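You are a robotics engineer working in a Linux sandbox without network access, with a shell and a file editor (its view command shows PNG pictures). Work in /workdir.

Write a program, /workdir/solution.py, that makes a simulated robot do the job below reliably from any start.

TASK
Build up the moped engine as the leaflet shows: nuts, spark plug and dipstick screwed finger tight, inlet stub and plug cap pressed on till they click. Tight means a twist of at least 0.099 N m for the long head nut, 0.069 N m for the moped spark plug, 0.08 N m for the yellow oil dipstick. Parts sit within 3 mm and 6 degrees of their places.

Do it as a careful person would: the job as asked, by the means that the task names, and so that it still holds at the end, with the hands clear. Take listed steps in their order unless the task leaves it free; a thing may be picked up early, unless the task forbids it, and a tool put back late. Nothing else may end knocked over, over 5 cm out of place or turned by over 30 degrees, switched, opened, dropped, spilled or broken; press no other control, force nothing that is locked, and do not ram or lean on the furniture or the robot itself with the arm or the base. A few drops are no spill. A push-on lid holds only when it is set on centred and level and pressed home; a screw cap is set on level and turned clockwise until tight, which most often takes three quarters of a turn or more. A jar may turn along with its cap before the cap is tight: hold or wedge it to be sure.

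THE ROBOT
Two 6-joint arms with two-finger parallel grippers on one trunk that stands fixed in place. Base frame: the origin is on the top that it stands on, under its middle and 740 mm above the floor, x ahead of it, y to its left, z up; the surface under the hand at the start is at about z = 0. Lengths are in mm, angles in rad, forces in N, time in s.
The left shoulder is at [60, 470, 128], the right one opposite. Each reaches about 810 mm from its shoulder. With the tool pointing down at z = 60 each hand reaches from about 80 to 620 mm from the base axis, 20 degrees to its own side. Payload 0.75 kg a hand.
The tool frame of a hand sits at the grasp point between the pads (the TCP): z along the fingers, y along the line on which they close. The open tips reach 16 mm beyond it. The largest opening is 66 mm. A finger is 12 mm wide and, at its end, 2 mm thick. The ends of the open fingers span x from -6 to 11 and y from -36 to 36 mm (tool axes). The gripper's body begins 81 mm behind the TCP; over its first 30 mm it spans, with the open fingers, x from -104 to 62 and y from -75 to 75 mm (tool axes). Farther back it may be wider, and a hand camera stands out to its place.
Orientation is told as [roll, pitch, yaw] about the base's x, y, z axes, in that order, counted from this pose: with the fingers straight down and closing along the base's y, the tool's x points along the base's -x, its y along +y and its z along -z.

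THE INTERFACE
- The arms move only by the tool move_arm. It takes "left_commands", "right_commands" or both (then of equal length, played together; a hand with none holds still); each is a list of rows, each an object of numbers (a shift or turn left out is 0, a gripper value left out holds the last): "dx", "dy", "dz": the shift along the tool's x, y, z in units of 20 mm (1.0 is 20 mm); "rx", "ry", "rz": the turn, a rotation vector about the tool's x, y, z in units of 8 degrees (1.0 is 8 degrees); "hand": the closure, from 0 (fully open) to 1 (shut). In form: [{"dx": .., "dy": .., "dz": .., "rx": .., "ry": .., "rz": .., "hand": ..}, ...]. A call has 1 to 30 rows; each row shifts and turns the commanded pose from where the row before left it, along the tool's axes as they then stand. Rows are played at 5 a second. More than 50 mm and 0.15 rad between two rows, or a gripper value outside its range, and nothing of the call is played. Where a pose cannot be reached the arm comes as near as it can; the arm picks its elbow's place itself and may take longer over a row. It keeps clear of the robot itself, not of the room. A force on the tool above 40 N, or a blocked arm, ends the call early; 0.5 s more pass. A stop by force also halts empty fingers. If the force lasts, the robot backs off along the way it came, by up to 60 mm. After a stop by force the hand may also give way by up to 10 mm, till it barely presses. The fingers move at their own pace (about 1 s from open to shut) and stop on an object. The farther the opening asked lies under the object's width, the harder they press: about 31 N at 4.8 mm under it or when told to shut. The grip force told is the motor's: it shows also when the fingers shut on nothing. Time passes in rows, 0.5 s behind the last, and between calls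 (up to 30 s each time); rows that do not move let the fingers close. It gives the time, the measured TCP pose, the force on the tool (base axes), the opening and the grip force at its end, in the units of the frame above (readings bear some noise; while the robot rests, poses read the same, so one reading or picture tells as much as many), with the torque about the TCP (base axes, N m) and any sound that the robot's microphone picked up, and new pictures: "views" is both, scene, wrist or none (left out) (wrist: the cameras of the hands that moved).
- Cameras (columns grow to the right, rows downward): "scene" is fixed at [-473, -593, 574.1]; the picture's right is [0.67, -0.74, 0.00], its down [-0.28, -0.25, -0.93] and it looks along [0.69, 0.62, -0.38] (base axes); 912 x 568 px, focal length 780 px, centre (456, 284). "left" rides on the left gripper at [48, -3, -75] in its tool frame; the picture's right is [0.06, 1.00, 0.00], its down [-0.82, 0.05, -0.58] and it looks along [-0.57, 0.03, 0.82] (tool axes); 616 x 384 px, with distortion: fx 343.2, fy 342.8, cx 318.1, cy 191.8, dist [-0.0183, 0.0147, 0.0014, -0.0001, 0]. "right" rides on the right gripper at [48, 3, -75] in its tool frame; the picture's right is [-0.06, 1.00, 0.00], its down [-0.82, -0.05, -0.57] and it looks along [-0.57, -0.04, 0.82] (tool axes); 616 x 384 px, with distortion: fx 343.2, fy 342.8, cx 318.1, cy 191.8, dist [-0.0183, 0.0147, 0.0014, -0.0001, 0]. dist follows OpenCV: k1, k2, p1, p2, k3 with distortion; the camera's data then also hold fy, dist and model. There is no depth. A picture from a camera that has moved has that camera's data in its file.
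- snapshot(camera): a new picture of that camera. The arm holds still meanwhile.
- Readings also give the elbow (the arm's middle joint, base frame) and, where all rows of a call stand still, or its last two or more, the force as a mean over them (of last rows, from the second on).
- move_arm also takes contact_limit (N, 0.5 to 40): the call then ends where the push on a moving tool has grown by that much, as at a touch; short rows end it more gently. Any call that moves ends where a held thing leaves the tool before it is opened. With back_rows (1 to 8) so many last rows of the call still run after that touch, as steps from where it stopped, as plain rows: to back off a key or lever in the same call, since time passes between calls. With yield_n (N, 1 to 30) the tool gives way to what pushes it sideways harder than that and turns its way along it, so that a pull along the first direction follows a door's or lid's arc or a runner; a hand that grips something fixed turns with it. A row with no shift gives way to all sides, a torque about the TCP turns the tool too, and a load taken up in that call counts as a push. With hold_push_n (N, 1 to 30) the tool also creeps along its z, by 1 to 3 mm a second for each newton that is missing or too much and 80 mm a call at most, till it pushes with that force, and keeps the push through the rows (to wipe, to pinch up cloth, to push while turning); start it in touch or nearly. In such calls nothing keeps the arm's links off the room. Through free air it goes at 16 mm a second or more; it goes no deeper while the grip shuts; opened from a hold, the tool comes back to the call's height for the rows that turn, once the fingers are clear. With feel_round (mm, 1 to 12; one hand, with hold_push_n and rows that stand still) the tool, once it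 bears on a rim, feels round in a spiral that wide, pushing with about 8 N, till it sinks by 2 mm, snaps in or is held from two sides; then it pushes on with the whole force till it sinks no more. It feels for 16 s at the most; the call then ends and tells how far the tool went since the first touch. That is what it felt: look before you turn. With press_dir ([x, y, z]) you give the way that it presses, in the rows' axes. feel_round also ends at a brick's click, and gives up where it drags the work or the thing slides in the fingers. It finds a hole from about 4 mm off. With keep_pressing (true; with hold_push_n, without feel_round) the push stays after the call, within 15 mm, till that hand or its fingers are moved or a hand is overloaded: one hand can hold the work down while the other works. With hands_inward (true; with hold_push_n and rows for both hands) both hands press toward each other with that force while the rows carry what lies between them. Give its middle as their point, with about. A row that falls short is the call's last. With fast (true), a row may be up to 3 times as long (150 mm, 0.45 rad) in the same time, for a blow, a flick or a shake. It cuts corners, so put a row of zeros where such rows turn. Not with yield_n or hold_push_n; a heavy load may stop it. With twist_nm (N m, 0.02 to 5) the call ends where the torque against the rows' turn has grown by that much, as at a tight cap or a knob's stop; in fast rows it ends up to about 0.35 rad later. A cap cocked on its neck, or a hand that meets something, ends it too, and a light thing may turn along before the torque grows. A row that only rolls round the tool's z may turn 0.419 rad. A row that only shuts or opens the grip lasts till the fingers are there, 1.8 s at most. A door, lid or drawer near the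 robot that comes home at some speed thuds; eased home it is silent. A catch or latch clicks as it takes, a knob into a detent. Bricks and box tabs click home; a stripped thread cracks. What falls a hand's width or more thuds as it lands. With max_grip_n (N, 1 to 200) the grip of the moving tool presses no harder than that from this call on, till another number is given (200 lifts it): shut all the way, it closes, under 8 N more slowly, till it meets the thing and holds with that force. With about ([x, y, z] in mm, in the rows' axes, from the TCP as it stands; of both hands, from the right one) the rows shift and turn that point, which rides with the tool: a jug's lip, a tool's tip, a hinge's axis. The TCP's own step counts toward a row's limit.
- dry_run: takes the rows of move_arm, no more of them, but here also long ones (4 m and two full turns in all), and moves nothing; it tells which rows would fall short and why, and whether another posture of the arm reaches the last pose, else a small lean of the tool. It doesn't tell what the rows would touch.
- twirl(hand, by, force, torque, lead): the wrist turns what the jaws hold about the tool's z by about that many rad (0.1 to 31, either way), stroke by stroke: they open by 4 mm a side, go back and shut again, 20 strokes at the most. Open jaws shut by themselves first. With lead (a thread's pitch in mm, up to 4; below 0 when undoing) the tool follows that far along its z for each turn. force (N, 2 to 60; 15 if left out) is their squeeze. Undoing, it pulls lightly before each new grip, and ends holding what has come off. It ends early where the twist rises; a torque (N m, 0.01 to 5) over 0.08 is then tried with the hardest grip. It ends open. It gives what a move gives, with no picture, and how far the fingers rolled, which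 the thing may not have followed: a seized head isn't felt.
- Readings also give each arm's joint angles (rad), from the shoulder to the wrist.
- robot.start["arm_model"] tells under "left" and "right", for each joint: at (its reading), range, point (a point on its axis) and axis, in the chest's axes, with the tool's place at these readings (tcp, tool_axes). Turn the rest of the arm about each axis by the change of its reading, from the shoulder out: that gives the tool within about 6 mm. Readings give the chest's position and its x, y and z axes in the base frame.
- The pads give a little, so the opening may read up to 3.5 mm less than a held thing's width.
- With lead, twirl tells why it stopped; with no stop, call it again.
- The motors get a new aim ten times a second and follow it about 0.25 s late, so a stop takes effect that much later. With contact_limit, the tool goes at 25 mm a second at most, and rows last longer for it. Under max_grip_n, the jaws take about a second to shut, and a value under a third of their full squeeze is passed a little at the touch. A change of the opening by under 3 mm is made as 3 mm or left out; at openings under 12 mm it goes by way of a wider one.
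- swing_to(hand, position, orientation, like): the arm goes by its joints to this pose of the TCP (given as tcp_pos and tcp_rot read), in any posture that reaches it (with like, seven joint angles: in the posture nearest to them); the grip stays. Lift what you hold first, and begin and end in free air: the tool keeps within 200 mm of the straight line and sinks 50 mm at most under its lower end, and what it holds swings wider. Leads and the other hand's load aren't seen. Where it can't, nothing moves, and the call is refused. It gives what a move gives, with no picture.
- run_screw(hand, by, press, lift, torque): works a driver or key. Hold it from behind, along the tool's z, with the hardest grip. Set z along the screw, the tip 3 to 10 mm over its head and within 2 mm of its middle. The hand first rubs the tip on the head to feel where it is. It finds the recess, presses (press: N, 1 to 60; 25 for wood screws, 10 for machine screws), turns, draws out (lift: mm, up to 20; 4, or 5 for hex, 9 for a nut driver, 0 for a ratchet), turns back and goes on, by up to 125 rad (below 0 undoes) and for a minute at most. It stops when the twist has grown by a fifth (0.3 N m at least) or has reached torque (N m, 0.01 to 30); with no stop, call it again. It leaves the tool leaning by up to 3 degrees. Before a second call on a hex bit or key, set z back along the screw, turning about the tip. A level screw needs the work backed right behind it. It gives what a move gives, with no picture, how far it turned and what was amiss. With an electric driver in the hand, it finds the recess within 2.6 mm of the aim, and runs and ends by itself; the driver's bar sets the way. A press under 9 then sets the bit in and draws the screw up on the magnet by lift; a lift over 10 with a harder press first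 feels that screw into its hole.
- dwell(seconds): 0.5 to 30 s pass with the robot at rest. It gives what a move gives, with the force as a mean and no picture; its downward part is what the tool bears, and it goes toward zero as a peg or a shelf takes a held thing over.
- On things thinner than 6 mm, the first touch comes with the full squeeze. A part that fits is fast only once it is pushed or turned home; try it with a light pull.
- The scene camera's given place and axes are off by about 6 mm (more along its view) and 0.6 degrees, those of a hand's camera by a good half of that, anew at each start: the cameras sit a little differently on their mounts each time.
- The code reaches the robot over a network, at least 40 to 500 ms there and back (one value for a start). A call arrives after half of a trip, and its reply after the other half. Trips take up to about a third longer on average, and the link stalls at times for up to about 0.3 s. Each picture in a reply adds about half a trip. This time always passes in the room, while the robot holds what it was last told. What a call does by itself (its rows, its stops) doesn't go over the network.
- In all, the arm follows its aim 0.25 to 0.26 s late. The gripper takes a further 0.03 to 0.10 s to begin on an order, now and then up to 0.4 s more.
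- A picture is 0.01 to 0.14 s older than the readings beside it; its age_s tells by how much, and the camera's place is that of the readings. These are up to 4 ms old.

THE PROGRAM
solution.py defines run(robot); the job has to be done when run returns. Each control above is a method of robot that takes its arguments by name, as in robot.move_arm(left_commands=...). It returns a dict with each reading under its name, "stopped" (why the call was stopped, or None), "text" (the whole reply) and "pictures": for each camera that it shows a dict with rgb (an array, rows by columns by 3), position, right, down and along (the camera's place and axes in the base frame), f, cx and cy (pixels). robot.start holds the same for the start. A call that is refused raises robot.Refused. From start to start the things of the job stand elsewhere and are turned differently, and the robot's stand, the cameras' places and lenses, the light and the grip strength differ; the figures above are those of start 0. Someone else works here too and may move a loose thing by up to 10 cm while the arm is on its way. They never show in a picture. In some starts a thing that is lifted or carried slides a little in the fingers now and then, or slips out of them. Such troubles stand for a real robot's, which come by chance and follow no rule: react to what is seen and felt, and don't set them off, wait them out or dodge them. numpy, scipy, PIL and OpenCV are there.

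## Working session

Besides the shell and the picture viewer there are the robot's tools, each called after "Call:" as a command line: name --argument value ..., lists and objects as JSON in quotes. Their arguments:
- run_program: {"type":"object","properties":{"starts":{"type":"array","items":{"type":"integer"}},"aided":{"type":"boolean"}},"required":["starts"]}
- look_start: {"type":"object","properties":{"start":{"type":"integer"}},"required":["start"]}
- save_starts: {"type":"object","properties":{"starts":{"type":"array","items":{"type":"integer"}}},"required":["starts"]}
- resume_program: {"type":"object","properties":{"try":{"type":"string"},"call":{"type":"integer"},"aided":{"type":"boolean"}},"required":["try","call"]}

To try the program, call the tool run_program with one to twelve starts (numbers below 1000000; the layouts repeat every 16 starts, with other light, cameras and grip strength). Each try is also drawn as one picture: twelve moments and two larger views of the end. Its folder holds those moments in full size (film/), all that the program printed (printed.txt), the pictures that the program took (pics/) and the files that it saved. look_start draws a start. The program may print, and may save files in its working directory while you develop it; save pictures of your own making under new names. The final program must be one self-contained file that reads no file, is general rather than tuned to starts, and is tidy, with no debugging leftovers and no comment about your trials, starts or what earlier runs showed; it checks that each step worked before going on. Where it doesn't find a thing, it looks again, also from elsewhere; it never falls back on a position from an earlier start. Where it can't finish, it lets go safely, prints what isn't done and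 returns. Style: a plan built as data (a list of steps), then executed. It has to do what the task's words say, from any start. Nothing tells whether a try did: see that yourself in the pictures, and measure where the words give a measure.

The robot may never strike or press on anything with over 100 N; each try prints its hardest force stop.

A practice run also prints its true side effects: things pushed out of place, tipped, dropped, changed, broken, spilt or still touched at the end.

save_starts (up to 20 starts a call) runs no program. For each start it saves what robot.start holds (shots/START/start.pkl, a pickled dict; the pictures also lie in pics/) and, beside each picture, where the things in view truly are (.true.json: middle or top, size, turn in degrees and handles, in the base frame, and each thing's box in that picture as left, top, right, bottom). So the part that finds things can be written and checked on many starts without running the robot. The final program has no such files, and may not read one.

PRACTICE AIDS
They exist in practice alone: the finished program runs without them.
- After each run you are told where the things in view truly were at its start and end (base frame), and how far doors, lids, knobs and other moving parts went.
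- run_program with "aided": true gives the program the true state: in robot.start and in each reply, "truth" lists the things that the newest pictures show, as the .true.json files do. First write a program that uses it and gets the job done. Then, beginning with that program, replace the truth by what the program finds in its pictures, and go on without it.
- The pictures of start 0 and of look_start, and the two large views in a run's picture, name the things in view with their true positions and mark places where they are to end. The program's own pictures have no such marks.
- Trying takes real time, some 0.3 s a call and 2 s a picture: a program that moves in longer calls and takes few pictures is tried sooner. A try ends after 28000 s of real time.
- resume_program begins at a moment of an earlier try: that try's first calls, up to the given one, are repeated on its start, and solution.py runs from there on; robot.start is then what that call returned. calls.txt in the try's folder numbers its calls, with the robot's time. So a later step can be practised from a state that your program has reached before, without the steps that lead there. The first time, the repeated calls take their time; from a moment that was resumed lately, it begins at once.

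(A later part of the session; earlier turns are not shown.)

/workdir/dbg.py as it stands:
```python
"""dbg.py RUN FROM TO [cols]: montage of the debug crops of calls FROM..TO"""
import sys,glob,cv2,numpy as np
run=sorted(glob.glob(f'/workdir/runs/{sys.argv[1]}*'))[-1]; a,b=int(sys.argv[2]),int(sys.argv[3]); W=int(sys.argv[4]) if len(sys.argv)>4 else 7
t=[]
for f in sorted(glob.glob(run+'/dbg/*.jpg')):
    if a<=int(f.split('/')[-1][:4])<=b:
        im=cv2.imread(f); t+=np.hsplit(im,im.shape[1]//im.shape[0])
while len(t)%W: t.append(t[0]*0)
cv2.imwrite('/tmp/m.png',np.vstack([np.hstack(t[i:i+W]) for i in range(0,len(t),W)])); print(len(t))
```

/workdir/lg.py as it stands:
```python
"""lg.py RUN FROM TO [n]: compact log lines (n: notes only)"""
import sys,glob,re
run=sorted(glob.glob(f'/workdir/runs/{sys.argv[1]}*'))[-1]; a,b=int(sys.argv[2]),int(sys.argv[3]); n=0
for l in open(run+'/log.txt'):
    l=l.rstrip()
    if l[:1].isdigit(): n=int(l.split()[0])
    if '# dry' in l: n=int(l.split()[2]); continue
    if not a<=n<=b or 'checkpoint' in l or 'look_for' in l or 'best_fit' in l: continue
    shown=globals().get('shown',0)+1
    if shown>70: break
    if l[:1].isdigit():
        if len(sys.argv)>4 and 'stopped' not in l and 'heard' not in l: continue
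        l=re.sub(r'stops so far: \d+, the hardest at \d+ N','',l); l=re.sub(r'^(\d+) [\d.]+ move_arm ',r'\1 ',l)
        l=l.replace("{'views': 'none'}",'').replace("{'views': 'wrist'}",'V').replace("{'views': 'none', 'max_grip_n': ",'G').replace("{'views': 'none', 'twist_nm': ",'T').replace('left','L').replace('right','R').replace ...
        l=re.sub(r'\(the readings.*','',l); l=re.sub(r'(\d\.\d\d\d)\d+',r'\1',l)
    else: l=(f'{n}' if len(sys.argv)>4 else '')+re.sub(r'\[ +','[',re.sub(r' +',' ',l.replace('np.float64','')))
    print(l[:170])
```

```bash
cd /workdir && python3 dbg.py 038_start19 788 812 3
```

```text
9
```

View /tmp/m.png

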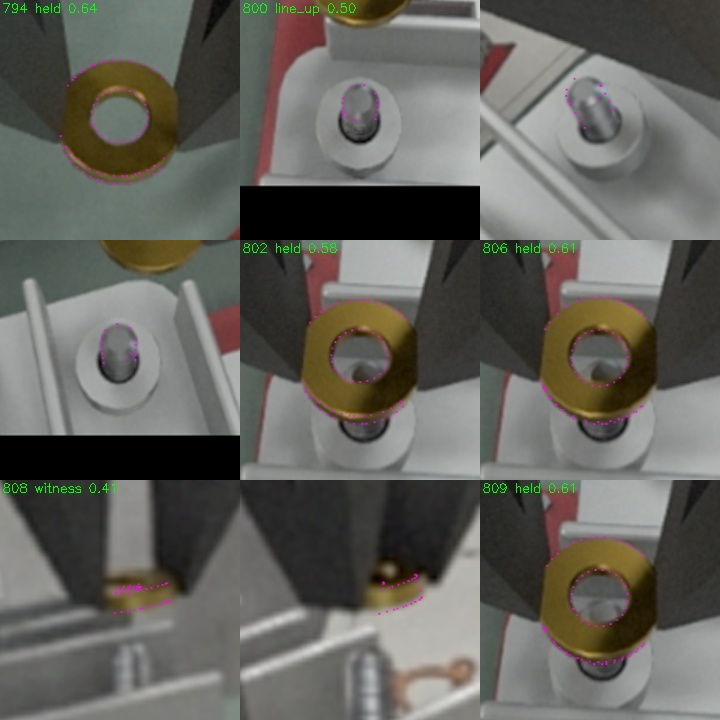

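```bash
cd /workdir && python3 lg.py 038_start19 2110 2250 n | grep -v "fit line_up" | sed 's/TRUE.*//' | cut -c1-170 | head -40; python3 dbg.py 038_start19 2150 2188 5
```

```text
2110 # DROP spark plug [176. 188. 168.]
2110 # pick spark plug [176. 188. 168.] None 0.0s
2120 # sight spark plug 4 130 [176. 188. 168.] -> [([72.0, 204.0, 10.0], 93)] 2s 
2128 # sight spark plug 3 59 [72. 204. 10.] -> [([72.0, 204.0, 10.0], 91), ([72.0, 204.0, 10.0], 91)] 1s 
2128 # pick spark plug [72. 204. 10.] ((-8.0), 'right', 'z', 22, 'd', 3, 'open', 30, 'tilt', 30) 0.1s
2139 # held moved [0. -0.8 -0.4] [-0.6 -0.1 0.2] off plan [-1.1 -0.8 0.4] [-0.6 -0.4 0.2] q0.52
2141 # held moved [0.4 0.1 -0.7] [-0.4 0.4 0.1] off plan [-0.7 -0.7 -0.3] [-1. -0. 0.3] q0.56
2149 # witness [169, 171] sees [1.3 1.9 0.7] [-0.1 0.5 -0.8] off plan [0.6 1.2 0.4] [-1.2 0.5 -0.5] q0.57
2161 # held moved [-0.2 -0.8 -0. ] [0.1 0. 0.9] off plan [1.2 -0.8 0.2] [0.1 0.1 0.9] q0.57
2169 # held moved [-0.1 0. 0.1] [-0.6 -0.2 -0.4] off plan [1.2 -0.8 0.2] [-0.4 -0.1 0.6] q0.48
2175 # witness [220, 221] sees [-1.1 1.2 -0.6] [-0.3 -0.8 -0.3] off plan [0.1 0.5 -0.3] [-0.8 -0.9 0.3] q0.67
2180 # held moved [0.8 0.1 0. ] [0.5 -0.1 -18.9] off plan [2. -0.6 0.3] [0.1 -0.2 -18.3] q0.21
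2184 # held moved [-3.7 0.1 -5.4] [0.1 -4.3 0. ] off plan [-1.7 -0.5 -5.1] [0.9 -4.4 -18.2] q0.35
2186 # witness [214, 217] sees [-2.7 -0. -6.3] [0.2 -3.7 1.4] off plan [-0.7 -0.7 -6.1] [0.8 -3.8 -16.9] q0.43 ADOPTED
2186 # enter TROUBLE the spark plug sits askew in the fingers
2186 # Trouble: the spark plug sits askew in the fingers.
2188 # held moved [-0.1 0.1 0.1] [1.4 -0.6 -18.3] off plan [-1.8 -0.5 -5.1] [1.7 -5. -36.6] q0.35
15
```

View /tmp/m.png

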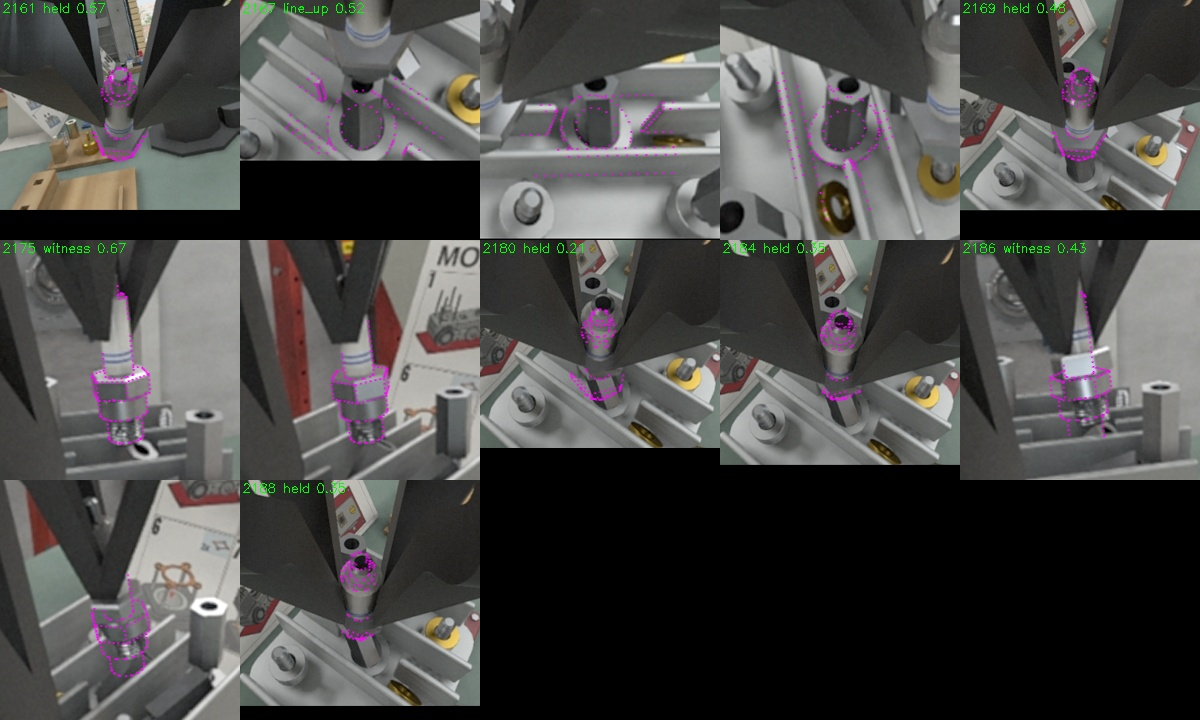

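```bash
cd /workdir && f(){ python3 lg.py $1 $2 $3 | grep -B9 "bring TROUBLE the fingers missed" | grep "pick\|G8\|G200\|last_look" | sed 's/TRUE.*//' | cut -c1-150; echo; }; f 038_start19 264 302; f 038_start19 365 410; f 038_start22 196 244; grep "sight inlet" runs/038_start19/log.txt | sed -n 3,5p | cut -c1-200; python3 dbg.py 038_start19 278 300 3; cp /tmp/m.png /tmp/a.png; python3 dbg.py 038_start19 372 396 3; cp /tmp/m.png /tmp/b.png;  python3 dbg.py 038_start22 198 240 3; cp /tmp/m.png /tmp/c.png; python3 -c "
import cv2,numpy as np
I=[cv2.imread(f'/tmp/{x}.png')[:720] for x in 'abc']; h=max(i.shape[0] for i in I)
cv2.imwrite('/tmp/m.png',cv2.resize(np.hstack([np.pad(i,((0,h-i.shape[0]),(0,8),(0,0))) for i in I]),None,fx=.75,fy=.75,interpolation=cv2.INTER_AREA))"
```

```text
 # pick inlet stub [164. -110. 18.] ((-10.1), 'right', 'z', 16, 'd', 9, 'open', 44, 'tilt', 0) 0.4s
280 R 2 G200} [140.2 -120.3 102.8] [0.5 2.2 -0.4] [-0.03 0.04 -0.06] 44.2 0.1
286 R 2 G8} [158.7 -100.1 23.3] [-0.2 -0.2 1.3] [0.03 -0.07 -0.06] 23.0 6.2
287 R 2 G200} [158.6 -100.7 23.0] [-0.4 -0.8 0.6] [0.02 0.0 -0.03] 43.8 0.1
 # pick inlet stub [164. -110. 18.] ((-10.2), 'left', 'z', 16, 'd', 9, 'open', 44, 'tilt', 12) 0.3s
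296 L 2 G200} [173.2 -91.8 97.7] [0.6 -1.5 0.5] [0.05 -0.01 0.01] 43.8 0.0

381 L 2 G200} [186.5 -167.9 30.3] [-0.5 1.7 2.7] [0.08 0.01 0.02] 4.4 31.9
382 L 2 G200} [186.1 -167.4 30.0] [-0.1 3.8 0.1] [-0.04 -0.03 0.01] 25.6 0.1
388 L 2 G200} [174.0 -136.5 96.8] [-0.3 3.7 0.3] [0.05 0.07 -0.06] 25.6 0.1
395 L 2 G200} [185.7 -167.4 30.5] [-1.2 6.9 -1.0] [-0.04 -0.01 0.06] 4.6 32.0
396 L 2 G200} [185.6 -167.4 31.6] [0.6 -0.9 0.5] [0.01 0.01 0.01] 25.6 0.1
 # pick dipstick [176. -168. 16.] ((-8.7), 'left', 'z', 16.3, 'd', 9, 'open', 26, 'tilt', 27) 0.1s
402 L 2 G200} [173.0 -135.9 97.5] [-1.0 6.8 -1.1] [-0.01 0.02 -0.03] 25.6 0.1
407 L 2 G200} [184.1 -168.4 30.3] [-0.9 6.4 -0.1] [0.0 0.05 0.05] 4.6 31.8
408 L 2 G200} [183.8 -168.2 29.6] [-0.9 0.2 -0.4] [0.01 -0.03 0.0] 25.6 0.0

209 R 2 G200} [329.9 -339.0 27.9] [0.4 0.0 0.9] [0.01 0.06 0.01] 2.3 27.2  head pan tilt: [0.054 1.117]
210 R 2 G200} [333.8 -339.9 29.8] [1.7 0.8 6.9] [0.04 -0.15 0.02] 19.1 0.1  head pan tilt: [0.054 1.117]
234 L 2 G200} [131.7 26.1 97.8] [-0.3 4.3 0.3] [-0.04 -0.02 -0.03] 26.0 0.0  head pan tilt: [0.054 1.117]
241 L 2 G200} [163.4 41.7 21.2] [0.9 -0.1 4.0] [-0.02 0.15 -0.03] 4.6 26.9  head pan tilt: [0.054 1.117]
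242 L 2 G200} [163.3 41.8 20.8] [0.2 0.7 1.2] [-0.05 -0.07 -0.05] 25.5 0.1  head pan tilt: [0.054 1.117]

  # sight inlet stub 3 49 [ 165. -109.   18.] -> [([164.0, -110.0, 18.0], 90), ([164.0, -110.0, 18.0], 90)] 2s TRUE [[165, -108, 18]]
  # sight inlet stub 2 49 [ 164. -110.   18.] -> [([164.0, -110.0, 18.0], 90), ([164.0, -110.0, 18.0], 90)] 1s TRUE [[164, -108, 17]]
  # sight inlet stub 2 49 [ 164. -110.   18.] -> [([163.0, -110.0, 18.0], 91), ([163.0, -110.0, 18.0], 91)] 1s TRUE [[164, -108, 17]]
6
3
9
```

View /tmp/m.png

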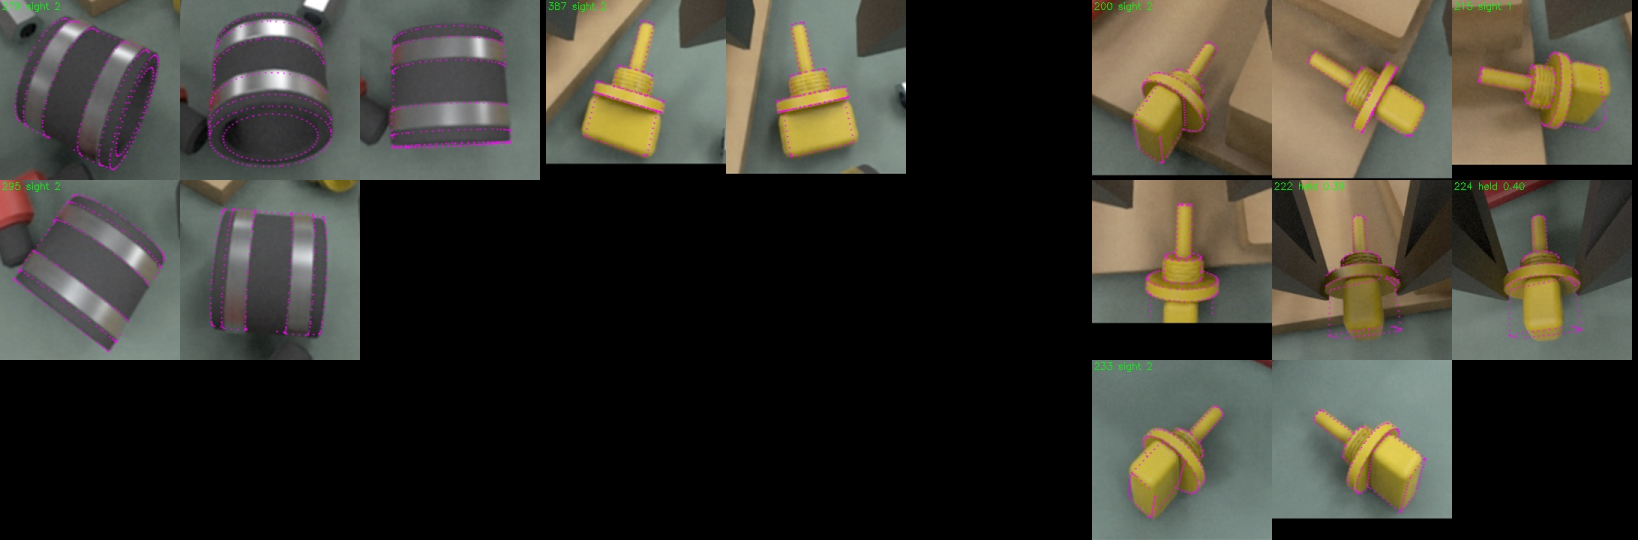

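```bash
cd /workdir && python3 lg.py 038_start21 533 570 | sed 's/TRUE.*//' | grep -v " V \[" | cut -c1-190 | head -34; python3 dbg.py 038_start21 545 568 5
```

```text
533 1322.8 swing_to L 0 {'hand': 'L'} [330.6 287.5 203.6] [1.6 -1.4 0.4] [0.01 0.04 0.0] 65.9 0.1
 # DROP copper head gasket [324. 290. 191.]
 # pick copper head gasket [324. 290. 191.] None 0.0s
 # sight copper head gasket 4 130 [324. 290. 191.] -> [([352.0, 321.0, 1.0], 0)] 9s 
 # sight copper head gasket 3 73 [352. 321. 1.] -> [([353.0, 321.0, 1.0], 0), ([353.0, 321.0, 1.0], 0)] 1s 
 # pick copper head gasket [353. 321. 1.] ((-2.2), 'left', 'z', -3, 'd', 4, 'open', 66, 'tilt', 0) 0.0s
548 L 2 G200} [357.8 334.2 92.0] [-2.5 1.2 -0.2] [-0.05 -0.04 -0.01] 65.9 0.1
551 L 3  [359.2 316.7 27.7] [0.3 -0.3 1.8] [0.08 -0.02 0.01] 65.9 0.0
552 L 2  [356.2 316.6 26.4] [0.4 -0.6 1.5] [0.01 0.01 0.02] 65.9 0.0
553 L 2  [357.9 316.5 26.1] [-0.2 -0.2 1.5] [-0.02 0.01 0.07] 65.9 0.1
554 L 3  [359.4 316.6 16.7] [-2.5 0.1 9.2] [0.34 -0.09 0.08] 65.7 0.1
555 L 2 G200} [360.9 316.8 17.9] [0.1 0.0 0.0] [0.03 0.04 -0.04] 18.6 0.1 stopped in row 1 (L hand): the force on the tool passed its limit at 68 N 
556 1376.3 swing_to L 0 {'hand': 'L'} [361.2 315.9 17.8] [0.2 0.2 -1.2] [-0.02 0.01 0.03] 0.0 20.7  
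 # bring TROUBLE the left arm was stopped in row 1 (left hand): the force on the tool passed its limit at 68 N (the readings are from after the stop); the commanded pose 
 # Trouble: the left arm was stopped in row 1 (left hand): the force on the tool passed its limit at 68 N (the readings are from after the stop); the commanded pose is no
557 L 2 G200} [361.8 315.6 17.7] [1.4 -1.4 0.1] [0.02 0.04 0.03] 10.1 0.0  
558 L 4  [361.4 316.0 50.6] [-0.6 -0.1 -1.6] [-0.03 -0.01 0.09] 10.1 0.0  
 # pick copper head gasket [353. 321. 1.] ((-3.3), 'left', 'z', -3, 'd', 4, 'open', 66, 'tilt', 0) 0.0s
 # sight copper head gasket 2 73 [353. 321. 1.] -> [([345.0, 320.0, 1.0], 0)] 0s 
 # pick copper head gasket [345. 320. 1.] ((-3.0), 'left', 'z', -3, 'd', 4, 'open', 66, 'tilt', 0) 0.0s
563 L 2 G200} [357.5 347.8 88.3] [-2.9 0.0 -0.5] [0.02 -0.03 0.03] 65.7 0.1  
566 L 3  [350.8 315.4 27.9] [0.5 0.2 1.1] [0.02 0.05 -0.02] 65.7 0.0  
567 L 3  [350.7 314.9 16.2] [-1.0 2.1 12.9] [-0.19 0.48 -0.07] 65.5 0.1  
568 L 2 G200} [354.4 317.6 17.8] [-0.2 0.2 1.9] [0.02 -0.06 -0.03] 1.3 0.0 stopped in row 2 (L hand): the held thing L the tool; the commanded pose is now the measured on
569 1396.2 swing_to L 0 {'hand': 'L'} [353.9 316.6 17.8] [0.9 -0.8 -0.4] [0.07 0.06 0.04] 0.0 21.5  
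 # bring TROUBLE the left arm was stopped in row 2 (left hand): the held thing left the tool; the commanded pose is now the measured one
 # Trouble: the left arm was stopped in row 2 (left hand): the held thing left the tool; the commanded pose is now the measured one.
570 L 2 G200} [354.4 316.5 17.9] [1.1 -0.9 -1.2] [0.03 0.04 -0.03] 10.1 0.0  
5
```

View /tmp/m.png

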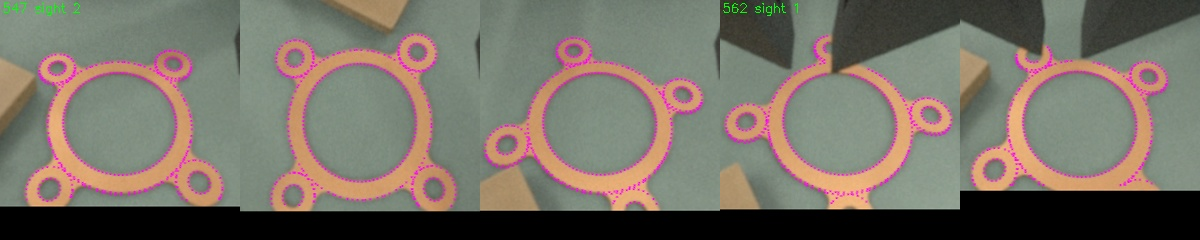

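```bash
cd /workdir && for r in runs/038_*; do awk -v r=${r#runs/038_start} '/# pick .*gasket/{pk=$0} /^[0-9]/{ if ($0 ~ /max_grip_n/ && pk!="" && prev ~ /move_arm left (3|4) /) { match(pk,/\[[^]]*\]/); a=substr(pk,RSTART,RLENGTH); match(pk,/tilt.*\)/); t=substr(pk,RSTART+6,RLENGTH-7); split(prev,P,"} "); split($0,Q,"} "); n=split(Q[2],W,"] "); print r,$1,a,"t" t,substr(P[2],1,70),"->",substr(W[4],1,34); pk="" } prev=$0 } /slipped out/&&/# Trouble/&&/gasket/{print "   SLIP"}' $r/log.txt; done | grep -v " 25\.\]" | cut -c1-170
```

```text
17 310 [262. 313.  23.] t 7 [267.5, 297.7, 35.2] [-0.1, -0.6, 1.6] [0.0, 0.02, 0.03] 66.0 0.1  -> 60.7 33.0 
17 354 [258. 232.  16.] t 7 [263.3, 219.1, 33.5] [1.3, -0.3, 2.0] [0.05, 0.0, -0.03] 66.0 0.1  -> 60.7 33.4 
   SLIP
17 381 [258. 230.  13.] t 12 [266.1, 217.4, 29.1] [0.5, 0.2, 1.7] [0.04, -0.01, -0.06] 66.0 0.0  -> 60.7 33.4 
17 511 [415. 397.  14.] t 18 [417.7, 376.9, 22.4] [-0.2, -1.1, 0.7] [0.03, 0.0, -0.04] 66.0 0.1  -> 60.7 32.6 
17 539 [428. 366.   8.] t 8 [435.3, 349.0, 20.7] [0.1, -0.2, 0.5] [-0.04, 0.02, -0.06] 66.0 0.1  -> 60.7 33.1 
18 378 [223. 217.   1.] t [204.8, 279.4, 67.3] [0.0, -0.1, 1.7] [0.01, 0.04, -0.04] 34.0 0.1  -> 22.8 28.7 
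19 526 [369. 168.   7.] t 8 [371.5, 179.6, 20.9] [0.7, 1.9, 6.9] [-0.33, 0.31, -0.03] 66.0 0.1  -> 60.8 31.8 
19 620 [155. 240.   1.] t 0 [157.8, 245.2, 16.1] [-0.8, 1.8, 17.6] [0.65, -0.21, 0.09] 66.0 0.1  -> 60.8 31.7 
19 643 [155. 240.   1.] t 0 [157.5, 246.3, 16.4] [-3.2, 0.5, 18.7] [0.54, -0.29, 0.14] 66.0 0.0  -> 60.8 31.9 
21 555 [353. 321.   1.] t 0 [359.4, 316.6, 16.7] [-2.5, 0.1, 9.2] [0.34, -0.09, 0.08] 65.7 0.1  -> 18.6 0.1 stopped in row 1 (left ha
21 568 [345. 320.   1.] t 0 [350.7, 314.9, 16.2] [-1.0, 2.1, 12.9] [-0.19, 0.48, -0.07] 65.5 0.1   -> 1.3 0.0 stopped in row 2 (left han
21 581 [329. 308.   1.] t 0 [332.8, 308.7, 16.3] [-0.1, 1.3, 13.3] [0.13, 0.52, 0.05] 65.7 1.0  st -> 61.0 27.7  stops so far: 1, the ha
21 604 [329. 306.   1.] t 0 [335.2, 302.3, 16.2] [-2.0, 0.7, 11.3] [0.4, 0.0, 0.15] 65.9 0.0  stop -> 60.8 28.6  stops so far: 1, the ha
22 408 [167. 122.   1.] t 0 [163.7, 123.2, 16.7] [-1.5, -0.2, 12.4] [0.52, -0.06, 0.07] 66.0 0.1   -> 61.0 27.0  head pan, tilt: [0.054,
22 435 [184. 116.   5.] t 6 [179.3, 116.4, 18.0] [-1.1, -0.5, 7.3] [0.22, 0.12, -0.01] 66.0 0.1  h -> 61.0 27.1  head pan, tilt: [0.054,
22 572 [155. 353.   1.] t 0 [155.2, 353.4, 16.4] [-3.7, 9.1, 32.7] [-0.44, 0.89, -0.22] 65.8 0.1   -> 61.0 27.4  head pan, tilt: [0.054,
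22 599 [174. 333.   1.] t 0 [174.0, 333.7, 16.3] [-2.6, 7.6, 33.1] [-0.41, 0.75, -0.29] 65.3 0.1   -> 61.0 26.7  head pan, tilt: [0.054,
   SLIP
22 641 [388. 202.   7.] t 11 [384.2, 204.2, 24.9] [0.8, 0.8, 11.2] [-0.26, 0.19, 0.0] 65.8 0.0  hea -> 0.0 19.2  head pan, tilt: [0.054, 
22 661 [389. 208.   1.] t [323.5, 260.3, 33.5] [0.3, -1.3, 1.0] [0.03, 0.08, 0.0] 43.0 0.1  head -> 32.0 27.1  head pan, tilt: [0.054,
23 627 [204. 350.  22.] t 26 [213.2, 352.3, 28.8] [1.3, -1.6, 1.0] [0.0, 0.01, -0.08] 66.0 0.1  -> 60.8 32.6 
23 666 [205. 205.  16.] t [365.0, 424.9, 69.0] [0.3, 0.1, 2.2] [0.0, 0.07, 0.0] 34.1 0.0  -> 22.6 33.1 
23 788 [128. 203.   1.] t [162.8, 271.0, 34.0] [0.7, -0.4, 1.5] [0.04, 0.01, -0.05] 42.9 0.1  -> 31.7 32.6 
```

```bash
cd /workdir && f(){ echo "-- $1 $2"; awk -v a=$2 -v b=$3 '/^[0-9]/{n=$1} n>=a&&n<=b&&/# sight/{sub(/  # sight [a-z ]*/,""); gsub(/\.0/,""); gsub(/, /,","); gsub(/ +/," "); print n,$0}' runs/038_start$1/log.txt | cut -c1-175 | head -$4; }; f 23 909 1062 9; f 19 117 236 12; f 17 1121 1232 11; f 20 1202 1315 10; f 20 1493 1666 6; f 19 2383 2480 10; f 19 1749 1850 9
```

```text
-- 23 909
922 4 130 [260. 235. 197.] -> [] 1s TRUE [[207,-181,22],[208,-141,22],[266,212,208],[323,177,194]]
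933 8 200 [260. 235. 197.] -> [] 3s TRUE [[207,-181,22],[208,-141,22],[266,212,208],[323,177,194]]
945 12 300 [260. 235. 197.] -> [] 6s TRUE [[207,-181,22],[208,-141,22],[266,212,208],[323,177,194]]
959 16 450 [260. 235. 197.] -> [] 8s TRUE [[207,-181,22],[208,-141,22],[266,212,208],[323,177,194]]
971 20 700 [260. 235. 197.] -> [] 10s TRUE [[207,-181,22],[208,-141,22],[266,212,208],[323,177,194]]
985 24 1200 [260. 235. 197.] -> [] 12s TRUE [[207,-181,22],[208,-141,22],[266,212,208],[323,177,194]]
1000 4 130 [260. 235. 197.] -> [] 1s TRUE [[207,-181,22],[208,-141,22],[266,212,208],[323,177,194]]
1010 8 200 [260. 235. 197.] -> [] 2s TRUE [[207,-181,22],[208,-141,22],[266,212,208],[323,177,194]]
1020 12 300 [260. 235. 197.] -> [] 6s TRUE [[207,-181,22],[208,-141,22],[266,212,208],[323,177,194]]
-- 19 117
135 4 130 [297. 17. 90.] -> [([206,63,29],111)] 4s TRUE [[207,65,23]]
144 3 53 [206. 63. 29.] -> [] 2s TRUE [[207,65,23]]
155 8 200 [297. 17. 90.] -> [([207,62,28],104)] 5s TRUE [[207,65,23]]
167 12 300 [297. 17. 90.] -> [([210,62,23],99)] 11s TRUE [[207,65,23]]
181 16 450 [297. 17. 90.] -> [([210,62,23],99)] 16s TRUE [[207,65,23]]
196 20 700 [297. 17. 90.] -> [([210,62,23],99)] 25s TRUE [[207,65,23]]
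211 24 1200 [297. 17. 90.] -> [([207,62,28],105)] 25s TRUE [[207,65,23]]
230 4 130 [297. 17. 90.] -> [([212,68,21],99)] 3s TRUE [[207,65,23]]
-- 17 1121
1132 4 130 [295. 1. 224.] -> [([251,-11,82],66)] 3s TRUE [[154,-13,7],[262,41,99],[125,57,7],[146,121,7]]
1138 3 40 [251. -11. 82.] -> [] 1s TRUE [[154,-13,7],[262,41,99],[125,57,7],[146,121,7]]
1151 8 200 [295. 1. 224.] -> [] 5s TRUE [[154,-13,7],[262,41,99],[125,57,7],[146,121,7]]
1160 12 300 [295. 1. 224.] -> [] 11s TRUE [[154,-13,7],[262,41,99],[125,57,7],[146,121,7]]
1173 16 450 [295. 1. 224.] -> [] 6s TRUE [[154,-13,7],[262,41,99],[125,57,7],[146,121,7]]
1185 20 700 [295. 1. 224.] -> [] 8s TRUE [[154,-13,7],[262,41,99],[125,57,7],[146,121,7]]
1198 24 1200 [295. 1. 224.] -> [([30,535,185],55)] 12s TRUE [[154,-13,7],[262,41,99],[125,57,7],[146,121,7]]
1206 3 40 [ 30. 535. 185.] -> [] 1s TRUE [[154,-13,7],[262,41,99],[125,57,7],[146,121,7]]
1221 4 130 [295. 1. 224.] -> [([261,48,98],88)] 4s TRUE [[154,-13,7],[262,41,99],[125,57,7],[146,121,7]]
1230 3 40 [261. 48. 98.] -> [([261,46,98],90),([263,52,102],66)] 1s TRUE [[154,-13,7],[262,41,99],[125,57,7],[146,121,7]]
-- 20 1202
1214 4 130 [ 228. -270. 56.] -> [([245,-271,13],0)] 1s TRUE [[244,-273,14],[267,133,197],[323,76,197]]
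1220 3 34 [ 245. -271. 13.] -> [] 1s TRUE [[277,-234,14],[267,133,197],[323,76,197],[244,-273,14]]
1233 8 200 [ 228. -270. 56.] -> [] 3s TRUE [[277,-234,14],[267,133,197],[323,76,197],[244,-273,14]]
1245 12 300 [ 228. -270. 56.] -> [] 5s TRUE [[277,-234,14],[267,133,197],[323,76,197],[244,-273,14]]
1258 16 450 [ 228. -270. 56.] -> [] 8s TRUE [[267,133,197],[323,76,197],[277,-234,14],[244,-273,14]]
1271 20 700 [ 228. -270. 56.] -> [] 10s TRUE [[267,133,197],[323,76,197],[277,-234,14],[244,-273,14]]
1284 24 1200 [ 228. -270. 56.] -> [] 13s TRUE [[267,133,197],[323,76,197],[304,78,187],[277,-234,14],[244,-273,14]]
1294 4 130 [ 228. -270. 56.] -> [] 1s TRUE [[267,133,197],[323,76,197],[277,-234,14],[304,78,187],[244,-273,14]]
1307 8 200 [ 228. -270. 56.] -> [([278,-233,13],0)] 2s TRUE [[277,-234,14],[267,133,197],[323,76,197],[304,78,187],[244,-273,14]]
1313 3 34 [ 278. -233. 13.] -> [([278,-232,13],0),([278,-232,13],0)] 1s TRUE [[277,-234,14],[267,133,197],[323,76,197],[304,78,187],[244,-273,14]]
-- 20 1493
1506 4 130 [139. 32. 87.] -> [([234,-68,7],92)] 2s TRUE []
1512 3 40 [234. -68. 7.] -> [] 0s TRUE []
1527 8 200 [139. 32. 87.] -> [([123,16,20],5)] 2s TRUE []
1535 3 40 [123. 16. 20.] -> [] 0s TRUE []
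1547 12 300 [139. 32. 87.] -> [([280,36,103],70)] 6s TRUE []
1556 3 40 [280. 36. 103.] -> [] 1s TRUE []
-- 19 2383
2393 4 130 [291. 31. 274.] -> [] 1s TRUE []
2407 8 200 [291. 31. 274.] -> [] 1s TRUE []
2419 12 300 [291. 31. 274.] -> [] 2s TRUE []
2432 16 450 [291. 31. 274.] -> [] 4s TRUE [[271,-48,102]]
2444 20 700 [291. 31. 274.] -> [] 4s TRUE [[271,-48,102]]
2458 24 1200 [291. 31. 274.] -> [] 5s TRUE [[271,-48,102]]
2473 4 130 [291. 31. 274.] -> [([270,-68,118],0)] 1s TRUE [[271,-48,102]]
2479 3 53 [270. -68. 118.] -> [([329,-74,22],90)] 0s TRUE [[271,-48,102]]
-- 19 1749
1764 4 130 [327. 129. 212.] -> [([245,77,107],90)] 4s TRUE [[267,133,217],[323,77,217],[297,102,200],[303,77,197]]
1771 3 40 [245. 77. 107.] -> [] 1s TRUE [[267,133,217],[323,77,217],[297,102,200],[303,77,197]]
1783 8 200 [327. 129. 212.] -> [] 5s TRUE [[267,133,217],[323,77,217],[297,102,200],[303,77,197]]
1795 12 300 [327. 129. 212.] -> [([277,99,224],6)] 8s TRUE [[267,133,217],[323,77,217],[297,102,200],[303,77,197]]
1803 3 40 [277. 99. 224.] -> [] 1s TRUE [[267,133,217],[323,77,217],[297,102,200],[303,77,197]]
1814 16 450 [327. 129. 212.] -> [([651,-183,19],89)] 8s TRUE [[267,133,217],[323,77,217],[303,77,197],[297,102,200]]
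1816 1 40 [ 651. -183. 19.] -> [] 0s TRUE [[267,133,217],[323,77,217],[303,77,197],[297,102,200]]
1828 20 700 [327. 129. 212.] -> [([651,-183,19],89)] 9s TRUE [[267,133,217],[323,77,217],[303,77,197],[297,102,200]]
1843 24 1200 [327. 129. 212.] -> [([646,-186,24],69),([-82,-711,11],73)] 10s TRUE [[267,133,217],[323,77,217],[303,77,197],[297,102,200]]
```

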